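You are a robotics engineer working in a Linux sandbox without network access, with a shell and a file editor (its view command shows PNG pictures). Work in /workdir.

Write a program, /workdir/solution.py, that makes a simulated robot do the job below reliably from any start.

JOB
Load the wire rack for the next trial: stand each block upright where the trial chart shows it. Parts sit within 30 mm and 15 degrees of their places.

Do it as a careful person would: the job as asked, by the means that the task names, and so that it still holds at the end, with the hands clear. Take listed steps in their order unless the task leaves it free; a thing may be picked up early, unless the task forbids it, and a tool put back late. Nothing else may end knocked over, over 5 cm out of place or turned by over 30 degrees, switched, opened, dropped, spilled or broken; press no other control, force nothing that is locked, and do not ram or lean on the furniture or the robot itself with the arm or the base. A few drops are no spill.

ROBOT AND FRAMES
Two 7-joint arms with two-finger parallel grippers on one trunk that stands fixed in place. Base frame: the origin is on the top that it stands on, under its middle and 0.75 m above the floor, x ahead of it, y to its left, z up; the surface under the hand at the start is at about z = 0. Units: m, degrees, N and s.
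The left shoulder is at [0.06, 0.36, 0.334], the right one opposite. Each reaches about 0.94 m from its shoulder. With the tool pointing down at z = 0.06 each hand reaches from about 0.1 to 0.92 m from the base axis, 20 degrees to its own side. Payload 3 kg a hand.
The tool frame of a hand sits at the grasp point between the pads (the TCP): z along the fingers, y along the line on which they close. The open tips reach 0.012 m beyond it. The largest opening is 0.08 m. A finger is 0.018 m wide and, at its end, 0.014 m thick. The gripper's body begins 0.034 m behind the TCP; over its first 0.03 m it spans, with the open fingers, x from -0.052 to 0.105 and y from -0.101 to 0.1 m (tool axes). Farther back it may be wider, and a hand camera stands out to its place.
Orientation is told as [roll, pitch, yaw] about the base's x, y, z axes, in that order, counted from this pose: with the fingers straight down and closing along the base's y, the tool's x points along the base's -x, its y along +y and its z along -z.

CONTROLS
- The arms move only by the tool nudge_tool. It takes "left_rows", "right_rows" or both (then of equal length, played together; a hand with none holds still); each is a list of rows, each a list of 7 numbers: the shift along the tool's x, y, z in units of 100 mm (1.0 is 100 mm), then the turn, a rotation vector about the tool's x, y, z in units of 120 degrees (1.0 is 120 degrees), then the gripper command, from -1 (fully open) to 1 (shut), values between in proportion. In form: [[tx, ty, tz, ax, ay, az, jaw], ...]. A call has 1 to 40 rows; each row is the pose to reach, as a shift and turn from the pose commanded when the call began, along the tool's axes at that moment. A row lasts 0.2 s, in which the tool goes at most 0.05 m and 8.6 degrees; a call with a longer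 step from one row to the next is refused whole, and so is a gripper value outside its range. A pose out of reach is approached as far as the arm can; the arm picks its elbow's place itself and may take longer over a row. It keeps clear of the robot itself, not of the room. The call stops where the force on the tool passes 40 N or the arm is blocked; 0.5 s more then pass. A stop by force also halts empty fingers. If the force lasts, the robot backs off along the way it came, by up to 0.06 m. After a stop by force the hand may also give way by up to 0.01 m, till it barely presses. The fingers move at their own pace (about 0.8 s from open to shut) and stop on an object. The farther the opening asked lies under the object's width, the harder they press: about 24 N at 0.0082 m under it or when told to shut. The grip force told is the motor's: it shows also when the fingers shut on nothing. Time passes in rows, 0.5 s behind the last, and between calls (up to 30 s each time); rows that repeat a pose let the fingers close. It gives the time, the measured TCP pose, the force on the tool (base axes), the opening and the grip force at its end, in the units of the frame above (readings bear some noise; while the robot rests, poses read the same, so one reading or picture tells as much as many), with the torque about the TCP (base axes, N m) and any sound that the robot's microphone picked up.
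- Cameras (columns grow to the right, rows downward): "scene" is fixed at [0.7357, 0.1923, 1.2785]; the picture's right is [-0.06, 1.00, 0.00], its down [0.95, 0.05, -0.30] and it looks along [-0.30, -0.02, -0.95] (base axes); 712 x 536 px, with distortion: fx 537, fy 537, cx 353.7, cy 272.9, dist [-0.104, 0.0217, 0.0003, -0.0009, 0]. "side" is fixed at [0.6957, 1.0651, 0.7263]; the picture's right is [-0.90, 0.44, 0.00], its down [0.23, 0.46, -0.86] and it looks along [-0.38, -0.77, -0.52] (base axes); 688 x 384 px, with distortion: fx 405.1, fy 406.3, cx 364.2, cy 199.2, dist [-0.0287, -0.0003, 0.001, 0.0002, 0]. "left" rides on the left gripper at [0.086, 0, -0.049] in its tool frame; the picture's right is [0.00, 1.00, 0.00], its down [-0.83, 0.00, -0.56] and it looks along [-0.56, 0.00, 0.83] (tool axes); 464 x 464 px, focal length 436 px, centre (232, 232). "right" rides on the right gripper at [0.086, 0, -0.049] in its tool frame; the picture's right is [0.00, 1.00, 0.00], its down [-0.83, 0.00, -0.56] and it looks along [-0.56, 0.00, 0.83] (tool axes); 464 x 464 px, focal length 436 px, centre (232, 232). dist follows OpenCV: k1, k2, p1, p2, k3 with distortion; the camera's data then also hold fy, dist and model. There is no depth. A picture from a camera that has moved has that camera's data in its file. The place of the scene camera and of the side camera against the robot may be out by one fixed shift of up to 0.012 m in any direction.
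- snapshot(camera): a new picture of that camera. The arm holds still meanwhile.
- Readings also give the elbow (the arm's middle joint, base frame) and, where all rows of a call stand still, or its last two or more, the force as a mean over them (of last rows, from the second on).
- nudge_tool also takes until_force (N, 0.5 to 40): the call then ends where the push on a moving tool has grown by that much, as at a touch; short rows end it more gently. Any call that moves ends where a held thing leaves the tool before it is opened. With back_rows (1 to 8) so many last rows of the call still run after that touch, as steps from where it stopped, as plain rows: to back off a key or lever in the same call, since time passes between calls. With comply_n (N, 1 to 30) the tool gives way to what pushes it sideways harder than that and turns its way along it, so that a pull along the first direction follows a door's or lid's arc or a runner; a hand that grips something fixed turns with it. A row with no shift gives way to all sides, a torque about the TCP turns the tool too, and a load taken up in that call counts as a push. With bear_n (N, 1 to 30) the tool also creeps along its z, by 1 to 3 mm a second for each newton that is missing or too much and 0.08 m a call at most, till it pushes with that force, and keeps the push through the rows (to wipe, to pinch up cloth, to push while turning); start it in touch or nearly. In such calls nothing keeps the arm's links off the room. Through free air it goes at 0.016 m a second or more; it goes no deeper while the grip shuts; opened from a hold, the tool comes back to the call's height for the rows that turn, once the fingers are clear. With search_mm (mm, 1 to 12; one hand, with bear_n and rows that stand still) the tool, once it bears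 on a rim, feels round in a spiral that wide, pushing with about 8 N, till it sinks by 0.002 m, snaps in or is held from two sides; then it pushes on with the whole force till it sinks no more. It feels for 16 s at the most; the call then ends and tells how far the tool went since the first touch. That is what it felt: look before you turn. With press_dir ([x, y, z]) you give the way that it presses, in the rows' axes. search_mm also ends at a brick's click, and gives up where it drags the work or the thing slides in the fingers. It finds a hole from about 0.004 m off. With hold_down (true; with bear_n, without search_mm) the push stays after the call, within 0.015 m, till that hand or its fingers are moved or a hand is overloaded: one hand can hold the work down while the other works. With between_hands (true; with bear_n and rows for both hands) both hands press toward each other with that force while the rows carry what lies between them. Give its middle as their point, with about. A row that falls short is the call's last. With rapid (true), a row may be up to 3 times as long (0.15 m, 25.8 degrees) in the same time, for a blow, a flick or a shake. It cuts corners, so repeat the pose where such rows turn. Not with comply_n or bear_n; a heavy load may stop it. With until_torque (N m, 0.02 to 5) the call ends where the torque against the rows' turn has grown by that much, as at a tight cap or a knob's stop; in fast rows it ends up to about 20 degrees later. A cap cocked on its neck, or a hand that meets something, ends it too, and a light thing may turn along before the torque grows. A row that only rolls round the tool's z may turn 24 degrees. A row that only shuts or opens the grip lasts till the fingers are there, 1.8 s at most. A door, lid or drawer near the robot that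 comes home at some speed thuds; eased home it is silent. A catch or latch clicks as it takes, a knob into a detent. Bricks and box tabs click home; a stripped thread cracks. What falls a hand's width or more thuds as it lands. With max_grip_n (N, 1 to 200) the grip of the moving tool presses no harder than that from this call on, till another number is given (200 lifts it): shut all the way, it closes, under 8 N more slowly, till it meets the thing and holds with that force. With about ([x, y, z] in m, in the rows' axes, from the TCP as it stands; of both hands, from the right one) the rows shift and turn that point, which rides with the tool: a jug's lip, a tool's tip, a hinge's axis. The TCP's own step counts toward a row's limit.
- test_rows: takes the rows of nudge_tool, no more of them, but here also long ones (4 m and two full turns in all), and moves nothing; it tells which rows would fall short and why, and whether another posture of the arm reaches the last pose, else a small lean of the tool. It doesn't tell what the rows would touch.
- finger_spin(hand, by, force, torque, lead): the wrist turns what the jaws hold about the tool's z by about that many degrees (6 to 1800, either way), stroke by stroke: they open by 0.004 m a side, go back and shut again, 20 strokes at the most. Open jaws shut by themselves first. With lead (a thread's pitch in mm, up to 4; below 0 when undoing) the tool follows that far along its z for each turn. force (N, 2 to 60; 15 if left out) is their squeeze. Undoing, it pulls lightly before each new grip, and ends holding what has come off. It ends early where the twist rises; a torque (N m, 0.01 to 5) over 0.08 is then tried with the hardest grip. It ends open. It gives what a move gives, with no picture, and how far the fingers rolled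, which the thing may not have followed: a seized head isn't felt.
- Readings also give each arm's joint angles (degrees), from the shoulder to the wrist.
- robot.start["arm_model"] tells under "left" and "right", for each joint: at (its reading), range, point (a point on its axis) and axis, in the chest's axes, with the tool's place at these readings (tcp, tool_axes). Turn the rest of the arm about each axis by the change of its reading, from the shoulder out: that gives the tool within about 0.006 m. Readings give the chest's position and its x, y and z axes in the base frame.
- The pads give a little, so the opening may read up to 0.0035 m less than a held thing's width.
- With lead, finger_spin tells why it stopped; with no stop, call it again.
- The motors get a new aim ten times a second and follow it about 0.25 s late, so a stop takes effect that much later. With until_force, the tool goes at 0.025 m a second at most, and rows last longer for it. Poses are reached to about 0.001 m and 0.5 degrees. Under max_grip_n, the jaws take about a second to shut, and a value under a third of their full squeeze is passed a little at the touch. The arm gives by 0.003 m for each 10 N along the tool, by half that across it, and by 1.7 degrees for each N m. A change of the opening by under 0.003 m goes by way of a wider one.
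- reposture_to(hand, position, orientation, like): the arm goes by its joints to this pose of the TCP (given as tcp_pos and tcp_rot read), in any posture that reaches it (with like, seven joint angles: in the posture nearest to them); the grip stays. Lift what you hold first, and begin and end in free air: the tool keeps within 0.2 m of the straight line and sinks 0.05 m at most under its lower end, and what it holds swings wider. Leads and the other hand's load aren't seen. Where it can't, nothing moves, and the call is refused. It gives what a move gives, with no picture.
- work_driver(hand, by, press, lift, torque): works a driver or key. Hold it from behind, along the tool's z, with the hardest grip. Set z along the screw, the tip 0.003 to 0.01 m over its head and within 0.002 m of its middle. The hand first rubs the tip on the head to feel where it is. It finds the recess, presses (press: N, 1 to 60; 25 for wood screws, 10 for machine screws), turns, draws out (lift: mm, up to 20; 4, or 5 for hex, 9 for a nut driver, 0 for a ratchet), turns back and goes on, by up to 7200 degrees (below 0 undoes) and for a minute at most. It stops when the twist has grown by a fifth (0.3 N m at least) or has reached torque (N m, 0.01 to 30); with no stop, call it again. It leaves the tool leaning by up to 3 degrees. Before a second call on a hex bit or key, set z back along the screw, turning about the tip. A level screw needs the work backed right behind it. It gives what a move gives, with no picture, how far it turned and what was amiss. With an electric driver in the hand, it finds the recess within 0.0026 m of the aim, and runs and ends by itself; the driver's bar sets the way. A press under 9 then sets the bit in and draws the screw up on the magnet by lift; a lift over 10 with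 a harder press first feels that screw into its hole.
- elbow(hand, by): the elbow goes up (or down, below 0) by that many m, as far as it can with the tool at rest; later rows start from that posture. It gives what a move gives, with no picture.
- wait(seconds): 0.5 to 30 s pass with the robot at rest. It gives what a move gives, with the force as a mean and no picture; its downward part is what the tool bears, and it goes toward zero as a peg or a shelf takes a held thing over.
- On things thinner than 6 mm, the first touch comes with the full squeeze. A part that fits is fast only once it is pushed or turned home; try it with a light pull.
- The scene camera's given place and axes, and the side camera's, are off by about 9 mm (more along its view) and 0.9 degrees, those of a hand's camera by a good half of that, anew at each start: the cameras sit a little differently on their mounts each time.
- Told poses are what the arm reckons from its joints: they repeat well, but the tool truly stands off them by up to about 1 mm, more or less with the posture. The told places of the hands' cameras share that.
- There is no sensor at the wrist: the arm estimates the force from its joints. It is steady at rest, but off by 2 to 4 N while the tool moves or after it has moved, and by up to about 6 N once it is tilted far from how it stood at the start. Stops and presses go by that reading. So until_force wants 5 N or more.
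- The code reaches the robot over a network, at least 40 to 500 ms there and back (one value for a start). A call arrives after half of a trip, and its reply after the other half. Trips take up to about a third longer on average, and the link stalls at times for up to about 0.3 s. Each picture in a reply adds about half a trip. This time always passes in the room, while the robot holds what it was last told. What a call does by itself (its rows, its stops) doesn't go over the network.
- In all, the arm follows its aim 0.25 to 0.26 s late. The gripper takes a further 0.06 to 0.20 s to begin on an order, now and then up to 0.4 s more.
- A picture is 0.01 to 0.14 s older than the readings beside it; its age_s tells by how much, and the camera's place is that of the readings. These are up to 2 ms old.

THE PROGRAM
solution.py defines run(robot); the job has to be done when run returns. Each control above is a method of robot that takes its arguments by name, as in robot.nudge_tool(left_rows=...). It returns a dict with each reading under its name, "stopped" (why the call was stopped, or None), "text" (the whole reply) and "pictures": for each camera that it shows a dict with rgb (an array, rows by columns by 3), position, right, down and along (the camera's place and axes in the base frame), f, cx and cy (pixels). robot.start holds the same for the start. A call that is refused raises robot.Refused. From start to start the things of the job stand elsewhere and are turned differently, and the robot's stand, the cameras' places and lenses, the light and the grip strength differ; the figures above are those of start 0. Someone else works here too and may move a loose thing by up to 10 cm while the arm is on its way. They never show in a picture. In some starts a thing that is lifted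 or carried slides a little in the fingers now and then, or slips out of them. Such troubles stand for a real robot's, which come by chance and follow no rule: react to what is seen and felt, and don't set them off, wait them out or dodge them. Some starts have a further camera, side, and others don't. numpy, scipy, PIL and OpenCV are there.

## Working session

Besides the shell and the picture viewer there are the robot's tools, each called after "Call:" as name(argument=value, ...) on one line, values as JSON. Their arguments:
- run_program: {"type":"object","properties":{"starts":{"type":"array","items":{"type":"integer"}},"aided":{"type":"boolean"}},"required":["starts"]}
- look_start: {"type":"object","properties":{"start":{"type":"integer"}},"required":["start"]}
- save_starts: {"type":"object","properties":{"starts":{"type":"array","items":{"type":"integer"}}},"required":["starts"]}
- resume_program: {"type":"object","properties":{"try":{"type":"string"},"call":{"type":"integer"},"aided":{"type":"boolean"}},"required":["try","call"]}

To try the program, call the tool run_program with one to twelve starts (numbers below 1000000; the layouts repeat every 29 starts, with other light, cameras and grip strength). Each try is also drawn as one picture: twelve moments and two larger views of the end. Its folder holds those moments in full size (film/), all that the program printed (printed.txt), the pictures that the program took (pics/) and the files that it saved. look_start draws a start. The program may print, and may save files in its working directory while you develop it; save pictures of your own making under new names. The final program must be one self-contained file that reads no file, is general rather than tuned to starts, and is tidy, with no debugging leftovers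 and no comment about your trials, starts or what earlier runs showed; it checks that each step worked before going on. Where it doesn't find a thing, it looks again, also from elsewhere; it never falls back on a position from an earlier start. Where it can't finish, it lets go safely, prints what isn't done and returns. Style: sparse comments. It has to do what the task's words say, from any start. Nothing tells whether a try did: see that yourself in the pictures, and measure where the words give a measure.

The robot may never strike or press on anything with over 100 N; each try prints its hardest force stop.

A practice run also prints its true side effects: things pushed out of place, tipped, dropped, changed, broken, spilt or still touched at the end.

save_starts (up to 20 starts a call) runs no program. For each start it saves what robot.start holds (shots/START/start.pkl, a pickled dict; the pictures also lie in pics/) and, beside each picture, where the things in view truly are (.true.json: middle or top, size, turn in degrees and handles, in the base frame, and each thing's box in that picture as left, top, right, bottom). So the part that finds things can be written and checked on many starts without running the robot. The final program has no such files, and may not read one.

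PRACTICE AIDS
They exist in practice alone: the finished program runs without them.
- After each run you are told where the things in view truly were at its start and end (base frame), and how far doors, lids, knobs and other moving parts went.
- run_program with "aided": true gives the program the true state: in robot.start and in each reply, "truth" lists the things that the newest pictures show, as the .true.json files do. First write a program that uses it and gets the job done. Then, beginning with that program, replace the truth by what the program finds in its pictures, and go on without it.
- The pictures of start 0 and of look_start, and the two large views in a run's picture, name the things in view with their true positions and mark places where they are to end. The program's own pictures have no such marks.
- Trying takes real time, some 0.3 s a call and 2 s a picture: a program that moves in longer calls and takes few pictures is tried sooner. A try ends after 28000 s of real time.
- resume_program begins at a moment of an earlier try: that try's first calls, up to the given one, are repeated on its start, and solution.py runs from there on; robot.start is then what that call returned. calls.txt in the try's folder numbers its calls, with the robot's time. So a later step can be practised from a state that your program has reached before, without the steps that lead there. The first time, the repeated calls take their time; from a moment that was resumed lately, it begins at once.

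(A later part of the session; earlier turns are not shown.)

```bash
cd /workdir && cat src/h_job.py
```

```text
# ---------------------------------------------------------------- the job

RELEASE_OPENING = 0.064
MOST_MOVES = 7
# opening, the hand's shift and turn against the block's faces (the fingers set it straight), price
GRIPS = [(0.076, 0, 0, 0), (0.067, 0, 0, 0.5)]
TIGHT_GRIPS = [(opening, way * aside, way * twist, price) for opening, aside, twist, price in
               ((0.074, 0.005, 0, 1), (0.074, 0, 10, 1.5), (0.078, -0.004, 10, 2), (0.08, 0, 20, 3)) for way in (1, -1)]


def grip_pose(block, lean):
    """The tool's pose on a block, leaning by some degrees from the block's top toward its -x side."""
    x = np.interp(abs(lean), (0, 25, 55, 60, 90), (0, 0.006, 0.011, 0.012, 0.004)) * -np.sign(lean)
    down = np.interp(abs(lean), (0, 25, 60, 90), (0.022, 0.018, 0.018, 0.035))
    return block.world((x, 0, block.half[2] - down)), block.axes @ turn("y", -lean) @ TOOL_DOWN


def holding(place, load):
    """The tool's pose at which a load stands in a place."""
    R = place.axes @ load.axes.T
    return place.centre - R @ load.centre, R


def bend(P, R, p, r):
    """A path whose inner end is moved to the pose (p, r)."""
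    share = np.interp(np.arange(len(P)), (0, 8, len(P) - 1), (1, 1, 0))[:, None]
    return P + share * (p - P[0]), from_rotvec(share * to_rotvec(r @ R[0].T)) @ R


class Pick:
    """A grip on one face of a block, and the ways to it."""

    def __init__(self, block, face, goal, opening, price):
        self.block, self.face, self.goal, self.opening, self.price = block, face, goal, opening, price
        self.arm, self.load = goal.mover.arm, goal.mover.load
        self.tool = Box(goal.P[0, 0], goal.R[0, 0]).seen_from(block.centre, block.axes)

    def landed(self, place):
        """The block's pose once it is set down in a place."""
        return place.turned("z", -90 * self.face)


class Drop:
    """A place for a load, and the ways to it."""

    def __init__(self, place, goal, price):
        self.place, self.goal, self.price = place, goal, price
        self.cost = price + goal.effort.min()


class Job(Bench):
    def __init__(self, robot):
        super().__init__(robot)
        self.moves, self.mishaps = Counter(), Counter()

    def sheltered(self, block):
        return block.level in self.rack.shelves[1:]

    def in_place(self, block):
        shelf = self.rack.shelves[block.slot // 4]
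        x, y, _ = shelf.local(block.centre) - (0, SLOT_PITCH * (1.5 - block.slot % 4), 0)
        yaw = angle_between(block.axes[:, 0], shelf.axes[:, 0]) % 90
        return block.level is shelf and block.upright() and np.hypot(x, y) < 0.023 and min(yaw, 90 - yaw) < 11

    def shows_number(self, block, axes):
        """Whether a block in the rack with these axes has its number in front; waived once it has been moved often."""
        x, y, _ = self.rack.axes[:, 0] @ axes
        return block.numbered[round(np.arctan2(y, x) / (np.pi / 2)) % 4] or self.moves[block.slot] >= 3

    # -------- choosing what to move

    def slot_places(self, slot, half):
        """Poses in which a block is in a slot, each with a price. The outer ones leave the hand room at the posts."""
        shelf, across = self.rack.shelves[slot // 4], (1.5 - slot % 4) / 1.5
        if slot < 4:
            ways = [(SLOT_DEPTH, 0.15, yaw, 0) for yaw in (0, 90, -90)]
        elif abs(across) == 1:
            ways = [(SLOT_DEPTH, 0.141, 5, 0), (SLOT_DEPTH, 0.137, 0, 0.5), (-0.011, 0.137, 0, 2)]
        else:
            ways = [(SLOT_DEPTH, 0.141, 0, 0), (-0.01, 0.141, 0, 1.5), (-0.01, 0.141, 5, 2), (-0.01, 0.141, -5, 2)]
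        return [(Block(shelf.world((x, y * across, half[2])), shelf.axes @ turn("z", yaw * np.sign(across)), shelf, half),
                 price) for x, y, yaw, price in ways]

    def best_drop(self, mover, places, count=40):
        """The cheapest of some places for a load, or None."""
        best, others = None, [b for b in mover.room.boxes if isinstance(b, Block)]
        for place, price in places:
            if (not best or price + 1.5 < best.cost) and all(gap_between(place, b) > 0.003 for b in others):
                goal = station(mover, *holding(place, mover.load), place, RELEASE_OPENING, self.sheltered(place), count=count)
                if goal and (not best or price + goal.effort.min() < best.cost):
                    best = Drop(place, goal, price)
        return best

    def picks(self, mover, block, grips, faces=range(4)):
        """For each of some faces of a block, the first of some grips that works."""
        for face in faces:
            for opening, aside, twist, price in grips:
                held = block.turned("z", 90 * face)
                held = Box(held.world((0, aside, 0)), held.axes @ turn("z", twist))
                goal = station(mover, *holding(held, mover.load), block, opening, self.sheltered(block), True)
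                if goal:
                    yield Pick(block, face, goal, opening, price)
                    break

    def mover_for(self, arm, room, block, lean):
        return Mover(arm, room, block.seen_from(*grip_pose(block, lean)))

    def transfer(self, pick, drop):
        pick.goal.lead_to(drop.goal)
        price = pick.price + drop.price + (pick.arm not in self.busy) + 2 * self.mishaps[pick.block.slot, pick.arm]
        return price + pick.goal.effort.min(), pick, drop

    def direct(self, block):
        """Transfers of a block straight to its slot, and the drops that can set it there."""
        room, transfers, able = self.room(without=block), [], []
        from_above = block.slot < 4 and block.upright() and not self.sheltered(block)
        grips = GRIPS + TIGHT_GRIPS * (block.level is not TABLE)
        for arm in self.arms:
            for lean in (0, 25) if from_above else (57, 61, 53):
                mover = self.mover_for(arm, room, block, lean)
                drop = self.best_drop(mover, self.slot_places(block.slot, block.half))
                if drop:
                    able.append(drop)
                    faces = [k for k in range(4) if self.shows_number(block, drop.place.axes @ turn("z", -90 * k))]
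                    own = [self.transfer(pick, drop) for pick in self.picks(mover, block, grips, faces)]
                    transfers += own
                    if any(cost < 9 for cost, _, _ in own):
                        break
        return transfers, sorted(able, key=lambda drop: drop.cost)

    def lanes(self, but):
        """The table in front of the bottom slots that are still to fill."""
        return [self.rack.shelves[2].part((-0.25, y - 0.11, 0), (-0.06, y + 0.11, 0.1))
                for b in self.blocks if b is not but and b.slot >= 8 and not self.in_place(b)
                for y in [0.094 * (9.5 - b.slot)]]

    def free_spots(self, block, count):
        """Random upright places on the table with room round them, each with a price."""
        middle, others, lanes = self.rack.centre[1], self.besides(block) + self.fixed.boxes[:-1], self.lanes(block)
        spots = []
        for x, y in RANDOM.uniform((0.14, middle - 0.6), (0.44, min(middle + 0.5, 0.75)), (count, 2)):
            spot = Block((x, y, block.half[2]), turn("z", RANDOM.uniform(-100, 100)), TABLE, block.half)
            if min(b.distance(spot.centre) for b in others) > 0.08:
                in_lanes = sum(gap_between(spot, lane) < 0 for lane in lanes)
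                spots.append((spot, 1.5 * in_lanes + 2 * norm(spot.centre - block.centre)))
        return sorted(spots, key=lambda s: s[1])

    def any_picks(self, room, block):
        picks = []
        for grips in (GRIPS, TIGHT_GRIPS):
            for lean in (0, 25, -25, 57, 48, -60) if block.upright() else (57, 45, -55, -70):
                if len({pick.arm for pick in picks}) < 2 and len(picks) < 3:
                    picks += [pick for arm in self.arms
                              for pick in self.picks(self.mover_for(arm, room, block, lean), block, grips)]
            if picks:
                break
        return picks

    def stepping_stones(self, room, block, able):
        """Spots on the table, the best first, each with the turn that one of some drops gives a block taken from it."""
        stones = []
        for spot, price in self.free_spots(block, 150):
            for drop in able[:3]:
                mover = Mover(drop.goal.mover.arm, room, drop.goal.mover.load)
                goal = station(mover, *holding(spot, mover.load), spot, GRIPS[0][0], False, True, 12)
                if goal:
                    goal.lead_to(drop.goal)
                    stones.append((price + drop.price + goal.effort.min(), spot, drop.place.axes @ spot.axes.T))
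                    break
            if not able:
                stones.append((price, spot, None))
            if len(stones) >= 10:
                break
        return sorted(stones, key=lambda stone: stone[0])

    def staging(self, block, able):
        """Transfers of a block to a spot on the table, if possible one from which it can go on to its slot."""
        room = self.room(without=block)
        picks = self.any_picks(room, block)
        for _, spot, onward in self.stepping_stones(room, block, able) if picks else ():
            transfers = []
            for mover, place in itertools.product({pick.goal.mover for pick in picks},
                                                  [spot.turned("z", a) for a in (0, 90, -90, 180)]):
                fitting = [pick for pick in picks if pick.goal.mover is mover
                           and (not able or self.shows_number(block, onward @ pick.landed(place).axes))]
                drop = fitting and self.best_drop(mover, [(place, 0)], 12)
                transfers += [(pick.price + pick.goal.effort.min() + drop.cost, pick, drop) for pick in fitting if drop]
            if transfers:
                best = {pick.arm: (pick, drop) for _, pick, drop in sorted(transfers, key=lambda t: -t[0])}
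                return [self.transfer(*pair) for pair in best.values()]
        return []

    def options(self):
        """Possible next transfers, the best first."""
        waiting = sorted((b for b in self.blocks if not self.in_place(b) and self.moves[b.slot] < MOST_MOVES),
                         key=lambda b: (b.level is TABLE, b.slot // 4, b.slot % 4 in (1, 2), b.slot))
        able = {}
        for block in waiting:
            transfers, able[block] = self.direct(block)
            yield from sorted(transfers, key=lambda t: t[0])[:2]
        in_way = {b: b.level is not TABLE or any(gap_between(b, lane) < 0 for lane in self.lanes(b)) for b in waiting}
        for block in sorted(waiting, key=lambda b: (self.moves[b.slot], not able[b], not in_way[b])):
            if able[block] or in_way[block] or not self.moves[block.slot]:
                yield from sorted(self.staging(block, able[block]), key=lambda t: t[0])[:2]

    # -------- moving a block

    def step(self):
        """Tries one transfer. Returns False if there is none left to try."""
        for _, pick, drop in self.options():
            arm = pick.arm
            self.park(self.body.other(arm))
            pick.goal.mover = Mover(arm, self.room(arm))
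            drop.goal.mover = Mover(arm, self.room(arm, pick.block), pick.load)
            fetch = route(pick.goal.mover, self.body.posture(arm), pick.goal)
            carry = fetch and route(drop.goal.mover, fetch.root().q, drop.goal)
            if carry:
                self.carry_out(pick, drop, fetch, carry)
                return True
        return False

    def carry_out(self, pick, drop, fetch, carry):
        """Moves a block. After any trouble it frees the hand and looks again."""
        arm, block = pick.arm, pick.block
        self.busy.add(arm)
        self.moves[block.slot] += 1
        try:
            if self.take(pick, fetch, drop.goal.mover):
                self.deliver(pick, drop, carry)
        except Halted as trouble:
            print(f"The block for {slot_name(block.slot)}: {trouble}")
            self.mishaps[block.slot, arm] += 1
            spot = block.centre if block not in self.blocks and self.body.jaw[arm.name] < 1 else self.body.pose(arm)[0]
            self.set_aside(pick)
            self.review([np.r_[spot[:2], 0.05]])

    def take(self, pick, fetch, mover):
        """Watches a block while reaching for it, and lifts it. Returns False if the way in has to be planned anew."""
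        body, arm, block, views = self.body, pick.arm, pick.block, []
        body.grip(arm, pick.opening)
        P, R = path = body.travel(pick.goal, fetch)
        try:
            for leg, options in ((slice(-2, 7, -1), {}), (slice(7, None, -1), {"until_force": 10})):
                views.append(body.view(arm))
                if not self.confirm(block, views[-1:]):
                    raise Halted("it is not where it was")
                refine(views, [block], self.screens(block), (3, 2))
                tool = pick.tool.carried(block.centre, block.axes)
                bent = bend(*path, tool.centre, tool.axes)
                if hand_room(mover, bent[0][None], bent[1][None], block, pick.opening)[0] < 0.25:
                    return False
                P, R = bent
                body.move(arm, P[leg], R[leg], 0.02, **options)
            body.grip(arm, 0)
            self.blocks.remove(block)
            if not body.holds(arm):
                body.grip(arm, pick.opening)
                raise Halted("the fingers missed it")
            self.dev('shut', arm)
            return True
        finally:
            body.back_out(arm, P, R)

    def deliver(self, pick, drop, carry=None):
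        body, arm, block, place = self.body, pick.arm, pick.block, drop.place
        self.dev('lifted', arm)
        P, R = body.travel(drop.goal, carry)
        self.dev('carried', arm)
        try:
            body.move(arm, P[:5:-1], R[:5:-1], 0.02)
            self.lower(arm, P[5::-1], R[5::-1], place.level.axes[:, 2])
            block.put(pick.landed(place))
            block.level = place.level
            self.blocks.append(block)
        finally:
            body.back_out(arm, P, R)
        if not self.confirm(block, [body.view(arm)]):
            raise Halted("it did not stay where it was set")

    def lower(self, arm, P, R, up):
        """Takes a load along the last of its way till it stands, and lets go."""
        with suppress(Halted):
            self.body.move(arm, [*P[:-1], P[-1] + 0.008 * up], R, 0.02, until_force=10)
            self.body.move(arm, [P[-1] - 0.005 * up], R[-1:], 0.0012, until_force=6)
        miss = self.body.pose(arm)[0] - P[-1]
        self.dev('down', arm, miss @ up)
        if not self.body.holds(arm):
            raise Halted("it has left the hand")
        if miss @ up > 0.02 or norm(np.cross(miss, up)) > 0.006:
            raise Halted("something is in its way")
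        self.body.grip(arm, self.body.gap(arm) + 0.012)

    def set_aside(self, pick):
        """Stands a block that is still in the hand on the table."""
        arm = pick.arm
        for _ in range(6):
            if self.body.holds(arm):
                drop = self.best_drop(Mover(arm, self.room(arm), pick.load), self.free_spots(pick.block, 80)[:25], 12)
                with suppress(Halted):
                    drop and self.deliver(pick, drop)
        if self.body.holds(arm):
            p, R = self.body.pose(arm)
            with suppress(Halted):
                self.body.move(arm, [p * (1, 1, 0)], [R], 0.005, until_force=8)
            self.body.grip(arm, OPEN)
            with suppress(Halted):
                self.body.move(arm, [p], [R], 0.02)
        self.body.grip(arm, OPEN)

    def dev(self, tag, arm, *a):
        pass

    def unfilled(self):
        return sorted(set(range(len(TILES))) - {b.slot for b in self.blocks if self.in_place(b)})

    def work(self):
        """Fills the rack, and looks it over till it is right. Returns what is not done."""
        if not self.survey():
            return ["the rack or the chart was not found, so no block was moved"]
        if not self.complete():
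            self.review()
        for _ in range(4):
            while self.step():
                pass
            self.review()
            if not self.unfilled():
                break
        return [f"{slot_name(slot)} is not filled as the chart shows" for slot in self.unfilled()]


def slot_name(slot):
    return f"place {slot % 4 + 1} of the {('top', 'middle', 'bottom')[slot // 4]} shelf"


def run(robot):
    job = Job(robot)
    undone = job.work()
    for arm in job.arms:
        job.park(arm)
    print("Not done: " + "; ".join(undone) if undone else "All blocks stand where the chart shows them.")
```

```bash
cd /workdir && cat src/d_rack.py src/d_read.py; cat harness.py rec.py dev.py sub.py
```

```text
# ---------------------------------------------------------------- the rack and the chart

# Measures of the rack in its own frame: x to the back, y to the robot's left, z up the posts.
RACK_MIDDLE, RACK_LEAN = 0.24, 3.9
FLOORS = (0.174, -0.029, -0.234)
FRONT, BACK, POST, RAIL, WALL = -0.063, 0.064, 0.25, 0.229, 0.063
SLOT_DEPTH, SLOT_PITCH = -0.003, 0.1
# Measures of the chart from the middle of its tiles: x to its right, y up the card, z out of it.
CHART_MIDDLE, CHART_LEAN = 0.1105, 30
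TILES = np.array([(0.062 * (column - 1.5), 0.0847 * (1 - row), 0) for row in range(3) for column in range(4)])
TILE_HALF = np.array([0.0185, 0.0215, 0])


class Rack(Box):
    # ends, radius and weight of the rods that show best; the two posts come first
    RODS = ([((-0.0604, s * POST, -0.235), (-0.0604, s * POST, 0.24), 0.004, 1.5) for s in (-1, 1)]
            + [((FRONT, -POST, z - 0.003), (FRONT, POST, z - 0.003), 0.0015, 1) for z in FLOORS]
            + [((BACK, -0.2, z + WALL), (BACK, 0.2, z + WALL), 0.0025, 0.7) for z in FLOORS])

    def __init__(self, x, y, yaw):
        super().__init__((x, y, RACK_MIDDLE), turn("yz", (RACK_LEAN, yaw)), (BACK, POST, RACK_MIDDLE))
        self.place = np.array([x, y, yaw])
        self.shelves = [Box(self.world((0, 0, z)), self.axes) for z in FLOORS]

    def boxes(self):
        parts = [self.part((-0.065, s * (POST - 0.004), -0.244), (-0.056, s * (POST + 0.004), 0.244)) for s in (-1, 1)]
        for shelf in self.shelves:
            parts += [shelf.part((FRONT - 0.002, -POST, -0.005), (FRONT + 0.002, POST, 0)),
                      shelf.part((FRONT, -RAIL, -0.003), (BACK, RAIL, 0)),
                      shelf.part((BACK - 0.007, -RAIL, 0), (BACK + 0.003, RAIL, WALL + 0.003))]
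            parts += [shelf.part((FRONT, s * (RAIL - 0.003), WALL - 0.004), (BACK, s * POST, WALL + 0.004)) for s in (-1, 1)]
        return parts

    def furniture(self):
        """The monitors behind and beside the rack, with room to spare."""
        floor = Box((*self.centre[:2], 0), turn("z", self.place[2]))
        return [floor.part((0.185, -0.26, 0.1), (0.4, 0.38, 0.54)), floor.part((0.14, -0.08, 0), (0.4, 0.2, 0.1)),
                floor.part((-0.55, 0.66, 0), (0.15, 0.95, 0.58))]


class Chart(Box):
    RODS = ([(tile + TILE_HALF * (s, -1, 0), tile + TILE_HALF * (s, 1, 0), 0, 0.3) for tile in TILES for s in (-1, 1)]
            + [((-0.14, y, 0), (0.14, y, 0), 0.0015, 1) for y in TILES[::4, 1] - 0.0235]
            + [((x, -0.11, 0), (x, 0.085, 0), 0.0015, 1) for x in (-0.1445, 0.1445)])

    def __init__(self, x, y, yaw):
        super().__init__((x, y, CHART_MIDDLE), turn("xz", (90 - CHART_LEAN, yaw)))
        self.place = np.array([x, y, yaw])

    def boxes(self):
        floor = Box((*self.centre[:2], 0), turn("z", self.place[2]))
        return [self.part((-0.222, -0.125, -0.05), (0.168, 0.165, 0.004)), floor.part((-0.222, 0, 0), (0.168, 0.13, 0.13))]


class RodFinder:
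    """Scores the places of a thing by how well its straight parts lie along the edges of some pictures."""

    def __init__(self, kind, views, blur, known=()):
        self.kind, self.views, self.known = kind, views, known
        self.layers = Outliner(views, blur, known).layers
        self.ends = np.array([rod[:2] for rod in kind.RODS])
        self.radii, self.weights = np.array([rod[2:] for rod in kind.RODS]).T

    def score(self, ends, radii, marks=12):
        """The summed fit of each rod, and the amount of it in view."""
        run = ends[..., 1:, :] - ends[..., :1, :]
        points = ends[..., :1, :] + np.linspace(0.03, 0.97, marks)[:, None] * run
        total, shown = 0, 0
        for view, grain, depth_map in self.layers:
            pixels, depth = view.project(points)
            normal = unit(view.project(points + 0.002 * run)[0] - pixels)[..., ::-1] * (1, -1)
            across = normal * (radii[..., None] * view.focal[0] / np.maximum(depth, 0.05))[..., None]
            g = (view.sample(grain, pixels + across) + view.sample(grain, pixels - across)) / 2
            seen = view.open_at(pixels, depth, depth_map)
            nx, ny = normal[..., 0], normal[..., 1]
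            total = total + (seen * (g[..., 0] * (nx * nx - ny * ny) + g[..., 1] * 2 * nx * ny)).mean(-1)
            shown = shown + seen.mean(-1)
        return total, shown

    def fit(self, places):
        total, shown = self.score(np.array([self.kind(*place).world(self.ends) for place in places]), self.radii)
        return total @ self.weights / (shown @ self.weights + 1)

    def settle(self, place, steps):
        for step in steps:
            places = place + grid_points((-1, -1, -1), (2, 2, 2), 1) * (step, step, 250 * step)
            scores = self.fit(places)
            place = places[scores.argmax()]
        return place, scores.max()

    def best(self, places, steps=(0.004, 0.004, 0.002)):
        """The thing at the best of some rough places, and its score."""
        place, _ = max((self.settle(place, steps) for place in places), key=lambda found: found[1])
        fine = RodFinder(self.kind, self.views, 0.7, self.known)
        place, score = fine.settle(place, (0.002, 0.001, 0.001, 0.0005, 0.0005))
        return self.kind(*place), score


def find_rack(views):
    """Looks for two posts at the right distance, then fits the whole rack. Returns it with its score."""
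    finder = RodFinder(Rack, views, 1.8)
    spots = grid_points((0.34, -0.6), (0.66, 0.95), 0.005)
    post = Rack(0, 0, 0).world(finder.ends[0]) + (0.0604, POST, 0)
    total, shown = finder.score(post + np.pad(spots, ((0, 0), (0, 1)))[:, None], finder.radii[:1], 10)
    merit, posts = total / (shown + 0.5), []
    for _ in range(60):
        posts.append(spots[merit.argmax()])
        merit[norm(spots - posts[-1]) < 0.012] = -1
    places = np.array([(*(post + turn("z", yaw)[:2, :2] @ (0.0604, side * POST)), yaw)
                       for post in posts for side in (-1, 1) for yaw in range(-16, 17, 2)])
    return finder.best(places[np.argsort(-finder.fit(places))[:8]])


def find_chart(views):
    """Looks for three rows of dark or coloured tiles on a pale card. Returns the chart with its score."""
    step, shape = 0.005, (180, 400)
    spots = np.indices(shape).reshape(2, -1).T * step + (0.1, -1)
    heights = Chart(0, 0, 0).world(TILES[::4])[:, 2]
    total, count = np.zeros((2, 3, len(spots)))
    for view in views:
        darkest = cv2.erode(view.log.min(-1), np.ones((5, 5)))
        dye = np.clip(np.percentile(darkest, 75) - darkest - 0.4, 0, 0.8)
        for row, z in enumerate(heights):
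            pixels, depth = view.project(np.column_stack([spots, np.full(len(spots), z)]))
            seen = view.open_at(pixels, depth)
            total[row] += seen * dye[view.index(pixels)]
            count[row] += seen
    dyed = (total / (count + 0.3)).reshape(3, *shape)
    yaws, scores = np.arange(-180, 180, 3), []
    for yaw in yaws:
        cells = Chart(0, 0, yaw).world(TILES[:, None] + [(0, 0, 0), (-0.031, 0, 0), (0.031, 0, 0)])[..., :2] / step
        on, left, right = ([np.roll(dyed[i // 4], -cell, (0, 1)) for i, cell in enumerate(part)]
                           for part in cells.round().astype(int).swapaxes(0, 1))
        scores.append(np.clip(on - np.maximum(left, right), -0.1, 0.4).sum(0).ravel())
    merit, turns, places = np.max(scores, 0), yaws[np.argmax(scores, 0)], []
    for _ in range(8):
        places.append(np.r_[spots[merit.argmax()], turns[merit.argmax()]])
        merit[norm(spots - places[-1][:2]) < 0.03] = -9
    return RodFinder(Chart, views, 1.8).best(places, (0.005, 0.004, 0.003, 0.002))


# ---------------------------------------------------------------- reading colours and numbers

SHARP_ENOUGH = 0.9
NUMBER_LIKE = 0.55


class Panel:
    """A flat field with a mark on it, and the sharpest picture of it so far (a pixel to the millimetre)."""

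    def __init__(self, width, height):
        x, y = np.meshgrid(np.arange(-width, width, 0.0005), np.arange(height, -height, -0.0005))
        self.points = np.dstack([x, y, 0 * x])
        self.sharpness, self.image = 0, None

    def sharpness_from(self, frame, eyes, focal, others):
        """Pixels to the millimetre that a camera would get."""
        seen = frame.local(eyes)
        free = in_sight(eyes[..., None, :], frame.world(self.points[::12, ::12].reshape(-1, 3)), others).all(-1)
        return free * np.maximum(focal * seen[..., 2] / dot(seen, seen) / 1000, 0)

    def study(self, frame, view, others):
        sharpness = self.sharpness_from(frame, view.pose()[0], view.focal[0], others)
        if sharpness > self.sharpness:
            pixels, depth = view.project(frame.world(self.points))
            if view.open_at(pixels, depth).all():
                self.sharpness, self.image = sharpness, cv2.pyrDown(view.sample(view.rgb, pixels))


def side_frames(block):
    """A frame on each long side of a block, the first on its -x side."""
    return [Box(side.world((-side.half[0], 0, 0)), side.axes @ turn("xz", (90, -90)))
            for side in (block.turned("z", 90 * k) for k in range(4))]


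def tint(panels):
    """The colour of a surface, with little weight on its lightness and gloss."""
    rgb = np.median([np.percentile(p.image.reshape(-1, 3), 35, axis=0) for p in panels if p.sharpness], 0)
    return np.r_[(rgb - rgb.mean()) / (rgb.mean() + 15), 0.25 * np.log(rgb.max() + 15)]


def strokes(ink, sign):
    """The direction and strength of the dark (sign 1) or light (-1) lines in a picture."""
    ink = sign * cv2.GaussianBlur(ink.astype(np.float32), (0, 0), 0.9)
    xx, yy, xy = (cv2.Sobel(ink, cv2.CV_32F, *d) for d in ((2, 0), (0, 2), (1, 1)))
    lopsided = np.hypot(xx - yy, 2 * xy) + 1e-9
    field = np.dstack([xx - yy, 2 * xy, lopsided]) * np.clip((xx + yy) / lopsided, 0, 1)[..., None]
    return cv2.GaussianBlur(field, (0, 0), 1.5)


class Label:
    """What a tile of the chart asks for: a colour and, unless it bears a word, a number."""
    SIZE = (24, 40)

    def __init__(self, tile):
        self.tint = tint([tile])
        ink = norm(tile.image - np.median(tile.image, (0, 1)))
        _, parts, stats, middles = cv2.connectedComponentsWithStats((ink > np.percentile(ink, 95) / 2).astype(np.uint8))
        inner = (stats[:, 4] >= 4) & (norm(middles - np.array(ink.shape[::-1]) / 2) < 12.5)
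        glyph = (inner[parts] & (parts > 0)).astype(np.uint8)
        x, y, w, h = cv2.boundingRect(glyph)
        glyph = cv2.GaussianBlur(np.pad(glyph[y:y + h, x:x + w], 24).astype(np.float32), (0, 0), 1.6)
        self.shapes = []
        for wide, tall in itertools.product((0.7, 0.9), (0.85, 1, 1.2, 1.4)) if w < 1.3 * h else ():
            sized = cv2.resize(glyph, None, fx=wide, fy=tall)
            self.shapes.append(strokes(cv2.getRectSubPix(sized, self.SIZE, np.array(sized.shape[::-1]) / 2), -1))

    def match(self, side, flipped=False):
        """How much like the number the mark on a block's side is, and that mark's strokes."""
        if not self.shapes or side.sharpness < 0.5:
            return (0 if self.shapes else NUMBER_LIKE), None
        image = np.rot90(side.image, 2 * flipped).astype(np.uint8)
        ink = ((image + 25.0) / (cv2.medianBlur(image, 7) + 25.0)).mean(-1)
        found = []
        for field, shape in itertools.product((strokes(ink, 1), strokes(ink, -1)), self.shapes):
            _, score, _, (x, y) = cv2.minMaxLoc(cv2.matchTemplate(field, shape, cv2.TM_CCOEFF_NORMED))
            found.append((score, field[y:y + self.SIZE[1], x:x + self.SIZE[0]]))
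        return max(found, key=lambda f: f[0])

    def likeness(self, sides, flipped=False):
        return np.array([self.match(side, flipped)[0] for side in sides])

    def mismatch(self, block):
        colour = self.tint - tint(block.sides)
        return colour @ colour - max(self.likeness(block.sides, flipped).max() for flipped in {False, not block.upright()})

    def adopt(self, block):
        """Notes which end of its block is the top and which sides bear the number, and learns the handwriting."""
        flipped = not block.upright() and self.likeness(block.sides, True).max() > self.likeness(block.sides).max()
        if flipped:
            block.put(block.turned("x", 180))
            block.sides = [block.sides[-k] for k in range(4)]
        score, shape = max((self.match(side, flipped) for side in block.sides), key=lambda f: f[0])
        if score > NUMBER_LIKE:
            self.shapes = [shape]
            seen = self.likeness(block.sides, flipped) > NUMBER_LIKE
            blank = ~seen & [side.sharpness >= SHARP_ENOUGH for side in block.sides]
            block.numbered = ~blank if blank.sum() == 1 else seen
import sys,os,time
sys.path.insert(0,'/workdir')
from rec import *
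class J(Job):
    def log(s,*a): print(s.body.robot.n,f"t{s.body.state['time_s']:.0f}",*a,file=s.body.robot.log)
    def dev(s,tag,arm,*a):
        if tag=='down': s.log('  down',round(a[0]*1000,1),s.body.gap(arm))
        else: s.dev_hand=tag; s.body.view(arm); s.dev_hand=None
    def carry_out(s,p,d,*a):
        s.log(f"== {p.block.slot}{p.arm.name[0]} lean {angle_between(p.load.axes[:,2],-UP):.0f}{'' if d.place.level is not TABLE else ' staging'} price {p.price} from {p.block.centre.round(3)} cpu {time.process_time():.0f}"); super().carry_out(p,d,*a)
    def review(s,*a):
        s.log('review',*a); super().review(*a); s.log(' reviewed',len(s.blocks),s.unfilled(),s.rack.place.round(3))
    def refit(s,b,views):
        r=super().refit(b,views)
        if r is None: s.log('  gone',b.slot,b.centre.round(3))
        return r
def run(robot):
    r=Rec(robot); j=J(r); r.job=j; import dev
    dev.print=lambda *a:j.log('  !!',*a)
    try:
        u=j.work()
        for a in j.arms: j.park(a)
        print('undone',j.unfilled(),'moves',sum(j.moves.values()),'mishaps',sum(j.mishaps.values()),f'cpu {time.process_time():.0f}')
    except Exception: j.log(traceback.format_exc()); print('EXC')
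# development harness: records views and calls
from dev import *
import traceback
class Rec:
    def __init__(s,robot): s.r=robot; s.start=robot.start; s.Refused=robot.Refused; s.job=None; s.log=open('log.txt','w',buffering=1); s.state=robot.start; s.n=0
    def __getattr__(s,name):
        def f(**k):
            r=getattr(s.r,name)(**k); s.n+=1
            caller=[fr.name for fr in traceback.extract_stack()[:-1] if '/src/' in fr.filename and not fr.name.startswith('<')]
            if name=='snapshot':
                c=k['camera']; pic=dict(r['pictures'][c]); pic['png']=cv2.imencode('.png',pic.pop('rgb'))[1].tobytes(); J=s.job
                rec=dict(n=s.n,camera=c,pic=pic,state={a:b for a,b in s.state.items() if a not in('pictures','arm_model','truth')},mounts={a:b.copy() for a,b in J.body.mounts.items()},truth=r.get('truth'),tag=(['-']+[c for c in caller if c not in('view','look','look_at')])[-1],callers=caller,
                    blocks=[(b.centre,b.axes,b.half,getattr(b,'slot',None),-1 if b.level is TABLE else int(np.argmin([abs(b.level.centre[2]-x.centre[2]) for x in J.rack.shelves]))) for b in J.blocks],rack=J.rack and J.rack.place,chart=J.chart and J.chart.place,hand=getattr(J,'dev_hand',None))
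                with open('views.pkl','ab') as o: pickle.dump(rec,o)
            else:
                before=s.state; s.state=r; short=False
                if name=='nudge_tool':
                    h='left' if 'left_rows' in k else 'right'; R=turn('xyz',before[h+'_tcp_rot'])@TOOL_DOWN
                    short=norm(before[h+'_tcp_pos']+R@k[h+'_rows'][-1][:3]/10-r[h+"_tcp_pos"])>0.006
                if k.get('until_force',99)<7 and r['stopped'] and 'as was asked' in r['stopped']: pass
                elif r['stopped'] or short: print(s.n,name,caller[-3:],{a:b for a,b in k.items() if 'rows' not in a},(r['stopped'] or [l for l in r['text'].split('\n') if 'reach' in l or 'short' in l] or 'short')[:110],file=s.log)
            return r
        return f
def records(path):
    out=[]
    with open(path+'/views.pkl','rb') as f:
        while True:
            try: out.append(pickle.load(f))
            except EOFError: return out
def rgb_of(r): return cv2.imdecode(np.frombuffer(r['pic']['png'],np.uint8),1)
_d=load(0)
class Fake:
    start=_d
def view_of(r,mounts=None):
    b=Body(Fake); b.state=r['state']; b.mounts=mounts or r['mounts']
    class R_:
        def snapshot(s,camera): return {'pictures':{camera:{**r['pic'],'rgb':rgb_of(r)}}}
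    b.robot=R_(); v=b.view(b.arms[r['camera']]); v.body=b; v.arm=b.arms[r['camera']]; return v
def all_true(s):
    T=[]
    for f in glob.glob(f'/workdir/shots/{s%29}/pics/*.true.json'):
        for t in json.load(open(f))['things']:
            if t['name']=='block' and all(norm(np.array(t['centre'])-c)>0.01 for c in T): T.append(np.array(t['centre']))
    return np.array(T)
import glob,os,sys,time
for _f in sorted(glob.glob('/workdir/src/*.py')): exec(compile(open(_f).read(),_f,'exec'))
from vu import load,truth,save,grid,pickle,json
np.set_printoptions(precision=4,suppress=True,linewidth=170)
def views_of(path,s,scene=False):
    S=pickle.load(open(path,'rb')); d=load(s%29); arms=[Arm(h,d) for h in SIDES]
    mounts={c:np.zeros(6) for c in('left','right','scene')}; V=[]
    for c,r in S:
        if c=='scene' and not scene: continue
        st=r['state']; balls=[];boxes=[]
        for A in arms:
            q=A.posture(st[A.name+'_joint angles']); balls+=list(zip(A.balls(*A.frames(q)),BALL_RADII)); boxes+=[b.carried(*A.tool(q)) for b in A.hand(st[A.name+'_finger_gap'])]+A.column
        V.append(View(c,r['pictures'][c],mounts[c],balls,boxes))
    return V,mounts
def true_blocks(s):
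    return [Block(t['centre'],turn('z',t['yaw']),TABLE,np.array(t['size'])/2) for t in truth(s%29) if t['name']=='block']
def draw(v,boxes,fx=1,lines=()):
    im=cv2.resize(v.rgb.astype(np.uint8),None,fx=fx,fy=fx,interpolation=cv2.INTER_CUBIC)
    def px(p): return tuple((((p+0.5)*fx-0.5)*16).round().astype(int).tolist())
    for b in boxes:
        u,d=v.project(b.corners()); f=faces_seen(b.local(v.pose()[0]),b.half)
        if d.min()>0.02:
            for i,j in EDGES[f>0]: cv2.line(im,px(u[i]),px(u[j]),(255,0,255),1,cv2.LINE_AA,4)
    for L in lines:
        u,d=v.project(np.array(L))
        for i in range(len(u)-1):
            if d[i:i+2].min()>0.02: cv2.line(im,px(u[i]),px(u[i+1]),(255,0,0),1,cv2.LINE_AA,4)
    return im
def yaw_of(b): return np.degrees(np.arctan2(b.axes[1,0],b.axes[0,0]))
def compare(b,T):
    k=np.argmin([norm(t.centre-b.centre) for t in T]); t=T[k]
    return k,((b.centre-t.centre)*1000).round(1),round((yaw_of(b)-yaw_of(t)+45)%90-45,1)
def sub(path,old,new,n=1):
    path='/workdir/src/'+[f for f in __import__('os').listdir('/workdir/src') if f.startswith(path)][0]
    s=open(path).read(); assert s.count(old)>=1,(path,old); open(path,'w').write(s.replace(old,new) if n==0 else s.replace(old,new,n))
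```

```bash
cd /workdir && cat sim.py t29.py t33.py; cat runs/013_start44/log.txt | cut -c1-220 | head -150
```

```text
# kinematic stand-in for the robot, to check the planner alone
from rec import *
class Sim:
    class Refused(Exception): pass
    def __init__(s,start):
        s.start=load(start); s.arms={h:Arm(h,s.start) for h in SIDES}; s.q={h:s.arms[h].posture(s.start[h+'_joint angles']) for h in SIDES}; s.gap={h:0.08 for h in SIDES}; s.t=0
        s.start={**s.start,**s.reply()}
    def reply(s):
        r={'stopped':None,'time_s':s.t}
        for h,A in s.arms.items():
            p,R=A.tool(s.q[h]); r[h+'_tcp_pos']=p; r[h+'_tcp_rot']=Rotation.from_matrix(R@TOOL_DOWN).as_euler('xyz',degrees=True)
            r[h+'_joint angles']=(np.degrees(s.q[h])-[0,0,0,0,0,180,0])*A.signs; r[h+'_finger_gap']=s.gap[h]; r[h+'_force']=[0,0,0]
        return r
    def nudge_tool(s,**k):
        h='left' if 'left_rows' in k else 'right'; rows=np.array(k[h+'_rows']); A=s.arms[h]; p,R=A.tool(s.q[h]); q=s.q[h][None]
        assert len(rows)<=40 and norm(np.diff(np.vstack([np.zeros(3),rows[:,:3]]),axis=0)).max()<=0.5
        for r in rows:
            p1,R1=p+R@r[:3]/10,R@from_rotvec(np.radians(r[3:6]*120)); p0,R0=A.tool(q[0]); w=to_rotvec(R1@R0.T)
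            for t in (0.5,1,1): q=A.step(q,p0+(p1-p0)*t,from_rotvec(w*t)@R0)
        s.q[h]=q[0]; s.gap[h]=max(0.04*(1-rows[-1,6]),0.052); s.t+=1+0.2*len(rows); return s.reply()
    def elbow(s,hand,by):
        A=s.arms[hand]; q=s.q[hand][None]; p,R=A.tool(q); z=A.elbow_height(q)+by
        for _ in range(200):
            h=A.elbow_height(q)
            if (z-h)*np.sign(by)<0.005: break
            rise=(A.elbow_height(q[:,None]+1e-3*np.eye(7))-h[:,None])/1e-3
            q=A.step(q+0.02*unit(A.step(q,p,R,unit(rise)*np.sign(by))-A.step(q,p,R)),p,R)
        s.q[hand]=q[0]; s.t+=2; return s.reply()
Y0=[.201,.101,.051,.001,.201,.301,.001,.001,.101,.001,.201,.401,.101,.051,.401,.201,.001,None,.201,.001,.001,.151,.101,.001,.201,.101,None,.051,None]
def all_truth(s):
    best=[]
    for f in glob.glob(f'/workdir/shots/{s}/pics/*.true.json'):
        T=[t for t in json.load(open(f))['things'] if t['name']=='block']
        if len(T)>len(best): best=T
    return best
class Dry(Job):
    def survey(s):
        T=all_truth(s.n); y=Y0[s.n] or round(T[7]['centre'][1]-0.149,3)
        for a in s.arms: s.rise(a)
        for a in s.arms[::-1]: s.park(a)
        s.rack=Rack(0.523,y,0.7)
        for i,t in enumerate(T):
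            lv=TABLE if t['centre'][2]<0.1 else s.rack.shelves[1]; x,yy,_=lv.local(t['centre'])
            b=Block(lv.world((x,yy,BLOCK_HALF[2])),lv.axes@turn('z',t['yaw']),lv); b.slot=i; s.blocks.append(b)
            if i not in(5,7,11):
                near=np.argsort([-b.turned('z',90*k).axes[0,0] for k in range(4)])[:2]
                b.numbered=[k!=2 if 2 in near else k in near for k in range(4)]
        s.chart=Chart(0.57,y-0.502,-123); s.furnish(); s.out=[]
        s.body.view=lambda arm:None
        return True
    def confirm(s,*a): return True
    def review(s,*a): s.out.append('R')
    def carry_out(s,p,d,*a):
        s.out.append(f"{p.block.slot}{p.arm.name[0]}{angle_between(p.load.axes[:,2],-UP):.0f}{'' if d.place.level is not TABLE else '*'}{'!'*int(p.price>=1)}"); super().carry_out(p,d,*a)
import dev; dev.refine=lambda *a:None
if __name__=='__main__':
    for n in map(int,sys.argv[1:]):
        t=time.time(); r=Sim(n); j=Dry(r); j.n=n
        try: j.work()
        except Exception as e: print('EXC',traceback.format_exc()[-300:])
        print(n,round(j.rack.centre[1],2),sum(j.in_place(b) for b in j.blocks),len(j.blocks),f'cpu {time.time()-t:.0f} t {r.t:.0f}',' '.join(j.out),[b.slot for b in j.blocks if b.slot not in(5,7,11) and b.axes[0,0]<-0.7],flush=True)
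from rec import *
def scene_of(r):
    rack=Rack(*r['rack']); B=[]
    for c,a,h,slot,l in r['blocks']:
        b=Block(c,a,TABLE if l<0 else rack.shelves[l],h); b.slot=slot; B.append(b)
    return rack,Chart(*r['chart']),B
def full_truth(R):
    return next([t for t in r['truth'] if t['name']=='block'] for r in R if sum(t['name']=='block' for t in r['truth'])==12)
if __name__=='__main__':
  D=[]
  for run in sorted(glob.glob('runs/009*')):
    if not os.path.exists(run+'/views.pkl'): continue
    R=records(run); m=R[-1]['mounts']; rack,chart,B=scene_of(R[-1]); V=[view_of(r,m) for r in R if r['tag']!='shelf_views']
    T=full_truth(R); C=np.array([t['centre'] for t in T])
    tiles=[Panel(0.015,0.018) for _ in TILES]
    for v in V:
        for t,at in zip(tiles,chart.world(TILES)): t.study(Box(at,chart.axes),v,B+[rack])
    S={}
    for b in B:
        sides=[Panel(0.02,0.03) for _ in range(4)]
        for v in V:
            for p,f in zip(sides,side_frames(b)): p.study(f,v,[o for o in B if o is not b]+rack.boxes())
        S[norm(C-b.centre).argmin()]=[(p.sharpness,p.image) for p in sides]
    tags=[r['tag'] for r in R]
    print(run,len(B),len(S),'err',max(norm(C-b.centre).min() for b in B).round(4),{t:tags.count(t) for t in set(tags)},min(t.sharpness for t in tiles).round(1),np.sort([sorted(s[0] for s in S[k])[2] for k in S])[:3].round(1))
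    D.append(([t.image for t in tiles],S))
  pickle.dump(D,open('labels.pkl','wb'))
  ims=[]
  for tiles,S in D:
    for k in range(12):
        two=sorted(S[k],key=lambda s:-s[0])[:2]; im=np.zeros((62,114,3),np.uint8)
        im[:36,:30]=tiles[k]; im[:60,31:71]=two[0][1][:60,:40]; im[:60,72:112]=two[1][1][:60,:40]; ims.append(cv2.resize(im,None,fx=1.4,fy=1.4))
  save('a',grid(ims,12))
from rec import *
out=[]
def face_stats(v,t,others):
    g=np.linspace(-0.8,0.8,7); pts=[]; eye=t.local(v.pose()[0])
    for k in range(3):
        if abs(eye[k])>t.half[k]+0.25*norm(eye):
            q=np.array([np.roll((np.sign(eye[k]),a,b),k) for a in g for b in g]); pts.append(t.world(q*t.half))
    if not pts: return None
    pts=np.vstack(pts); ok=v.sees(pts,others); px=v.project(pts[ok])[0]
    return v.rgb[v.index(px)],v.grain[v.index(px)][:,2]
for run in sorted(glob.glob('runs/008*')):
    R=records(run); rack=Rack(*R[-1]['rack'])
    for r in R:
        if r['tag'] not in('before','round','after'): continue
        v=view_of(r); B=[]; p,_=v.body.pose(v.arm)
        T=np.array([t['centre'] for t in r['truth'] if t['name']=='block'])
        for c,a,h,slot in r['blocks']:
            lv=TABLE if c[2]<0.066 and abs(a[2,2])>0.9995 else min(rack.shelves,key=lambda s:abs(s.local(c)[2]-0.05)); b=Block(c,a,lv,h); b.slot=slot; B.append(b)
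        focus=min(B,key=lambda b:norm(b.centre-p))
        for b in B:
            if norm(T-b.centre).min()>0.012 or norm(b.centre-v.origin)>0.42: continue
            for off in (0,1,1):
                t=b.turned()
                if off: t.centre=t.centre+t.level.axes@turn('z',RANDOM.uniform(0,360))@(RANDOM.uniform(0.015,0.1),0,0)
                c0=t.centre.copy(); O=[o for o in B if o is not b]+rack.boxes()
                if off and min(gap_between(t,o) for o in B if o is not b)<0: continue
                f,s=refine([v],[t],O,(6,4,3,2,2))
                if s[0]>0.3 and (not off or norm(t.centre-b.centre)>0.01): out.append(dict(run=run[5:],n=r['n'],tag=r['tag'],foc=b is focus,off=off,shown=s[0],found=f[0],slot=b.slot,fs=face_stats(v,t,O),im=cv2.resize(draw(v,[t]),(232,232),interpolation=cv2.INTER_AREA)[::-1,::-1]))
pickle.dump(out,open('t33.pkl','wb'))
lo=sorted((o for o in out if not o['off']),key=lambda o:o['found'])[:16]; hi=sorted((o for o in out if o['off']),key=lambda o:-o['found'])[:16]
save('a',grid([cv2.putText(o['im'].copy(),f"{o['found']:.2f} {o['shown']:.2f}",(3,15),0,0.5,(0,255,0),1) for o in lo+hi],8))
99 t256 == 2l lean 0 price 0 from [ 0.308 -0.158  0.051] cpu 58
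120 t313   down 3.8 0.0546
123 t320 == 5l lean 57 price 0 from [0.154 0.448 0.053] cpu 65
140 t367   down 0.4 0.0565
143 t373 == 6l lean 61 price 0 from [0.351 0.365 0.051] cpu 73
153 nudge_tool ['back_out', 'move', 'command'] {} stopped in row 21 (left hand): the held thing left the tool; the commanded pose is now the measured one
155 t404   !! The block for place 3 of the middle shelf: it has left the hand
156 t407 review [array([0.3384, 0.4759, 0.05  ])]
181 t463  reviewed 12 [0, 1, 3, 4, 6, 7, 8, 9, 10, 11] [0.524 0.2   0.5  ]
182 t476 == 1r lean 25 staging price 0 from [0.243 0.352 0.051] cpu 95
194 nudge_tool ['travel', 'move', 'command'] {} stopped in row 11 (right hand): the held thing left the tool; the commanded pose is now the measured one
194 t505   !! The block for place 2 of the top shelf: stopped in row 11 (right hand): the held thing left the tool; the commanded pose is now the measured one
195 t507 review [array([0.2889, 0.2429, 0.05  ])]
197 nudge_tool ['travel', 'move', 'command'] {} time_s: 514.6
left_tcp_pos: [0.3215, 0.5173, 0.6601]
left_tcp_rot: [0.4, -0.3, 29.8]
left_force: [-0.7, 1.3, 0.4]
left_ft_torque: [-0.18, 0.07, 0.04]
left_finger_gap: 0.08
left_finger_force: 0.1
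left_joint angles: [21.9, -41.1, -25.0, 99.9, -18.7, 117.2, 23.6]
left_elbow: [-0.0671, 0.449, 0.621]
right_tcp_pos: [0.2571, -0.5189, 0.6639]
right_tcp_rot: [-0.4, -0.1, -0.2]
right_force: [1.0, -1.5, 1.9]
right_ft_torque: [0.18, 0.05, 0.06]
right_finger_gap: 0.0796
right_finger_force: 0.0
right_joint angles: [-7.0, -43.2, -13.4, 104.1, -10.7, 117.7, -21.7]
right_elbow: [-0.099, -0.3599, 0.619]
right 
213 t540   gone 11 [0.339 0.19  0.052]
223 t571  reviewed 12 [0, 1, 2, 3, 4, 6, 7, 8, 9, 10, 11] [0.524 0.201 0.375]
223 t571 == 2r lean 25 price 0 from [0.512 0.146 0.468] cpu 111
228 t583   gone 2 [0.512 0.146 0.468]
229 t586   !! The block for place 3 of the top shelf: it is not where it was
230 t587 review [array([0.5124, 0.1457, 0.05  ])]
249 t630  reviewed 12 [0, 1, 3, 4, 6, 7, 8, 9, 10, 11] [0.525 0.202 0.375]
249 t630 == 10l lean 0 staging price 0 from [0.389 0.287 0.051] cpu 128
266 t674   down 0.2 0.0536
269 t680 == 1l lean 57 price 0 from [0.312 0.29  0.027] cpu 132
285 nudge_tool ['travel', 'move', 'command'] {} stopped in row 10 (left hand): the held thing left the tool; the commanded pose is now the measured one
285 t713   !! The block for place 2 of the top shelf: stopped in row 10 (left hand): the held thing left the tool; the commanded pose is now the measured one
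286 t716 review [array([0.382 , 0.2554, 0.05  ])]
303 t741  reviewed 12 [0, 1, 3, 4, 6, 7, 8, 9, 10, 11] [0.524 0.201 0.625]
303 t741 == 3l lean 25 price 0 from [0.5   0.521 0.051] cpu 149
314 nudge_tool ['back_out', 'move', 'command'] {} stopped in row 11 (left hand): the held thing left the tool; the commanded pose is now the measured one
316 t782   !! The block for place 4 of the top shelf: it has left the hand
317 t785 review [array([0.5315, 0.6256, 0.05  ])]
336 t826  reviewed 12 [0, 1, 3, 4, 6, 7, 8, 9, 10, 11] [0.524 0.2   0.5  ]
336 t826 == 3l lean 25 price 0 from [0.503 0.543 0.051] cpu 162
351 t863   down 3.3 0.0546
355 t881 == 8r lean 53 price 0 from [ 0.184 -0.095  0.051] cpu 169
370 t925   down -0.1 0.0546
374 t944 == 9l lean 57 price 0 from [0.263 0.597 0.05 ] cpu 180
401 t1009   down -1.2 0.0555
406 t1034 == 0r lean 0 staging price 0 from [0.116 0.045 0.051] cpu 189
428 t1084   down -0.5 0.0546
432 t1098 == 0l lean 0 price 0 from [ 0.219 -0.089  0.051] cpu 193
449 t1135   down 3.0 0.0546
453 t1150 == 4r lean 0 staging price 0 from [ 0.314 -0.022  0.051] cpu 201
465 nudge_tool ['travel', 'move', 'command'] {} stopped in row 9 (right hand): the held thing left the tool; the commanded pose is now the measured one
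465 t1179   !! The block for place 1 of the middle shelf: stopped in row 9 (right hand): the held thing left the tool; the commanded pose is now the measured one
466 t1181 review [array([ 0.28  , -0.0909,  0.05  ])]
487 t1228  reviewed 12 [1, 4, 6, 7, 10, 11] [0.524 0.2   0.5  ]
488 nudge_tool ['travel', 'move', 'command'] {} time_s: 1240.0
left_tcp_pos: [0.2642, 0.5216, 0.6578]
left_tcp_rot: [-0.2, 0.5, 29.7]
left_force: [-0.5, 0.9, 0.0]
left_ft_torque: [-0.06, -0.15, 0.09]
left_finger_gap: 0.0666
left_finger_force: 0.0
left_joint angles: [21.4, -49.2, -23.2, 103.4, -20.1, 122.0, 24.6]
left_elbow: [-0.105, 0.4601, 0.598]
right_tcp_pos: [0.3169, -0.5196, 0.661]
right_tcp_rot: [0.0, -0.1, -30.3]
right_force: [-2.6, -4.1, 1.0]
right_ft_torque: [0.57, -0.1, -0.08]
right_finger_gap: 0.0798
right_finger_force: 0.1
right_joint angles: [3.7, -37.1, -18.0, 100.5, -11.8, 114.7, 14.5]
right_elbow: [-0.066, -0.3938, 0.6329]
l
488 t1240 == 11r lean 57 staging price 0 from [0.344 0.126 0.026] cpu 220
505 t1278   down 3.3 0.0587
510 t1301 == 6l lean 70 staging price 1 from [0.402 0.571 0.027] cpu 229
526 t1335   down 3.4 0.0516
529 t1343 == 6l lean 57 price 0 from [0.419 0.554 0.051] cpu 234
542 nudge_tool ['travel', 'move', 'command'] {} stopped in row 12 (left hand): the held thing left the tool; the commanded pose is now the measured one
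542 t1378   !! The block for place 3 of the middle shelf: stopped in row 12 (left hand): the held thing left the tool; the commanded pose is now the measured one
543 t1380 review [array([0.3652, 0.2352, 0.05  ])]
607 t1532  reviewed 12 [1, 4, 6, 7, 10, 11] [0.524 0.2   0.625]
607 t1532 == 4l lean 0 staging price 0 from [ 0.292 -0.061  0.05 ] cpu 290
618 nudge_tool ['travel', 'move', 'command'] {} stopped in row 6 (left hand): the held thing left the tool; the commanded pose is now the measured one
618 t1568   !! The block for place 1 of the middle shelf: stopped in row 6 (left hand): the held thing left the tool; the commanded pose is now the measured one
619 t1570 review [array([ 0.2462, -0.0164,  0.05  ])]
638 t1610  reviewed 12 [1, 2, 4, 6, 7, 10, 11] [0.524 0.2   0.5  ]
638 t1610 == 2l lean 0 price 0 from [0.508 0.147 0.466] cpu 304
641 t1618   gone 2 [0.508 0.147 0.466]
642 t1620   !! The block for place 3 of the top shelf: it is not where it was
643 t1621 review [array([0.5079, 0.147 , 0.05  ])]
667 t1673  reviewed 12 [1, 4, 6, 7, 10, 11] [0.524 0.201 0.375]
668 t1684 == 11r lean 0 staging price 0 from [0.226 0.147 0.051] cpu 334
681 t1713   !! The block for place 4 of the bottom shelf: it has left the hand
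682 t1715 review [array([0.1994, 0.1272, 0.05  ])]
697 t1750   gone 4 [ 0.26  -0.021  0.05 ]
703 t1768  reviewed 12 [1, 4, 6, 7, 10, 11] [0.524 0.2   0.625]
706 t1780 == 4r lean 0 staging price 0 from [ 0.258 -0.036  0.05 ] cpu 352
721 t1814   down -0.0 0.0556
724 t1819 == 11r lean 57 staging price 0 from [0.296 0.075 0.028] cpu 358
739 t1855   down 3.5 0.0508
742 t1863 == 4r lean 0 staging price 0 from [ 0.303 -0.083  0.051] cpu 366
758 t1908   down -0.9 0.0556
761 t1915 review
771 t1938  reviewed 12 [1, 2, 4, 6, 7, 10, 11] [0.524 0.2   0.625]
771 t1938 == 2l lean 0 price 0.5 from [0.512 0.146 0.468] cpu 373
786 t1972   down 0.0 0.0546
789 t1978 review
797 t1993  reviewed 12 [1, 4, 6, 7, 10, 11] [0.524 0.201 0.375]
797 t1993 review
805 t2012  reviewed 12 [1, 4, 6, 7, 10, 11] [0.524 0.2   0.5  ]
805 t2012 review
813 t2028  reviewed 12 [1, 4, 6, 7, 10, 11] [0.524 0.201 0.25 ]
```

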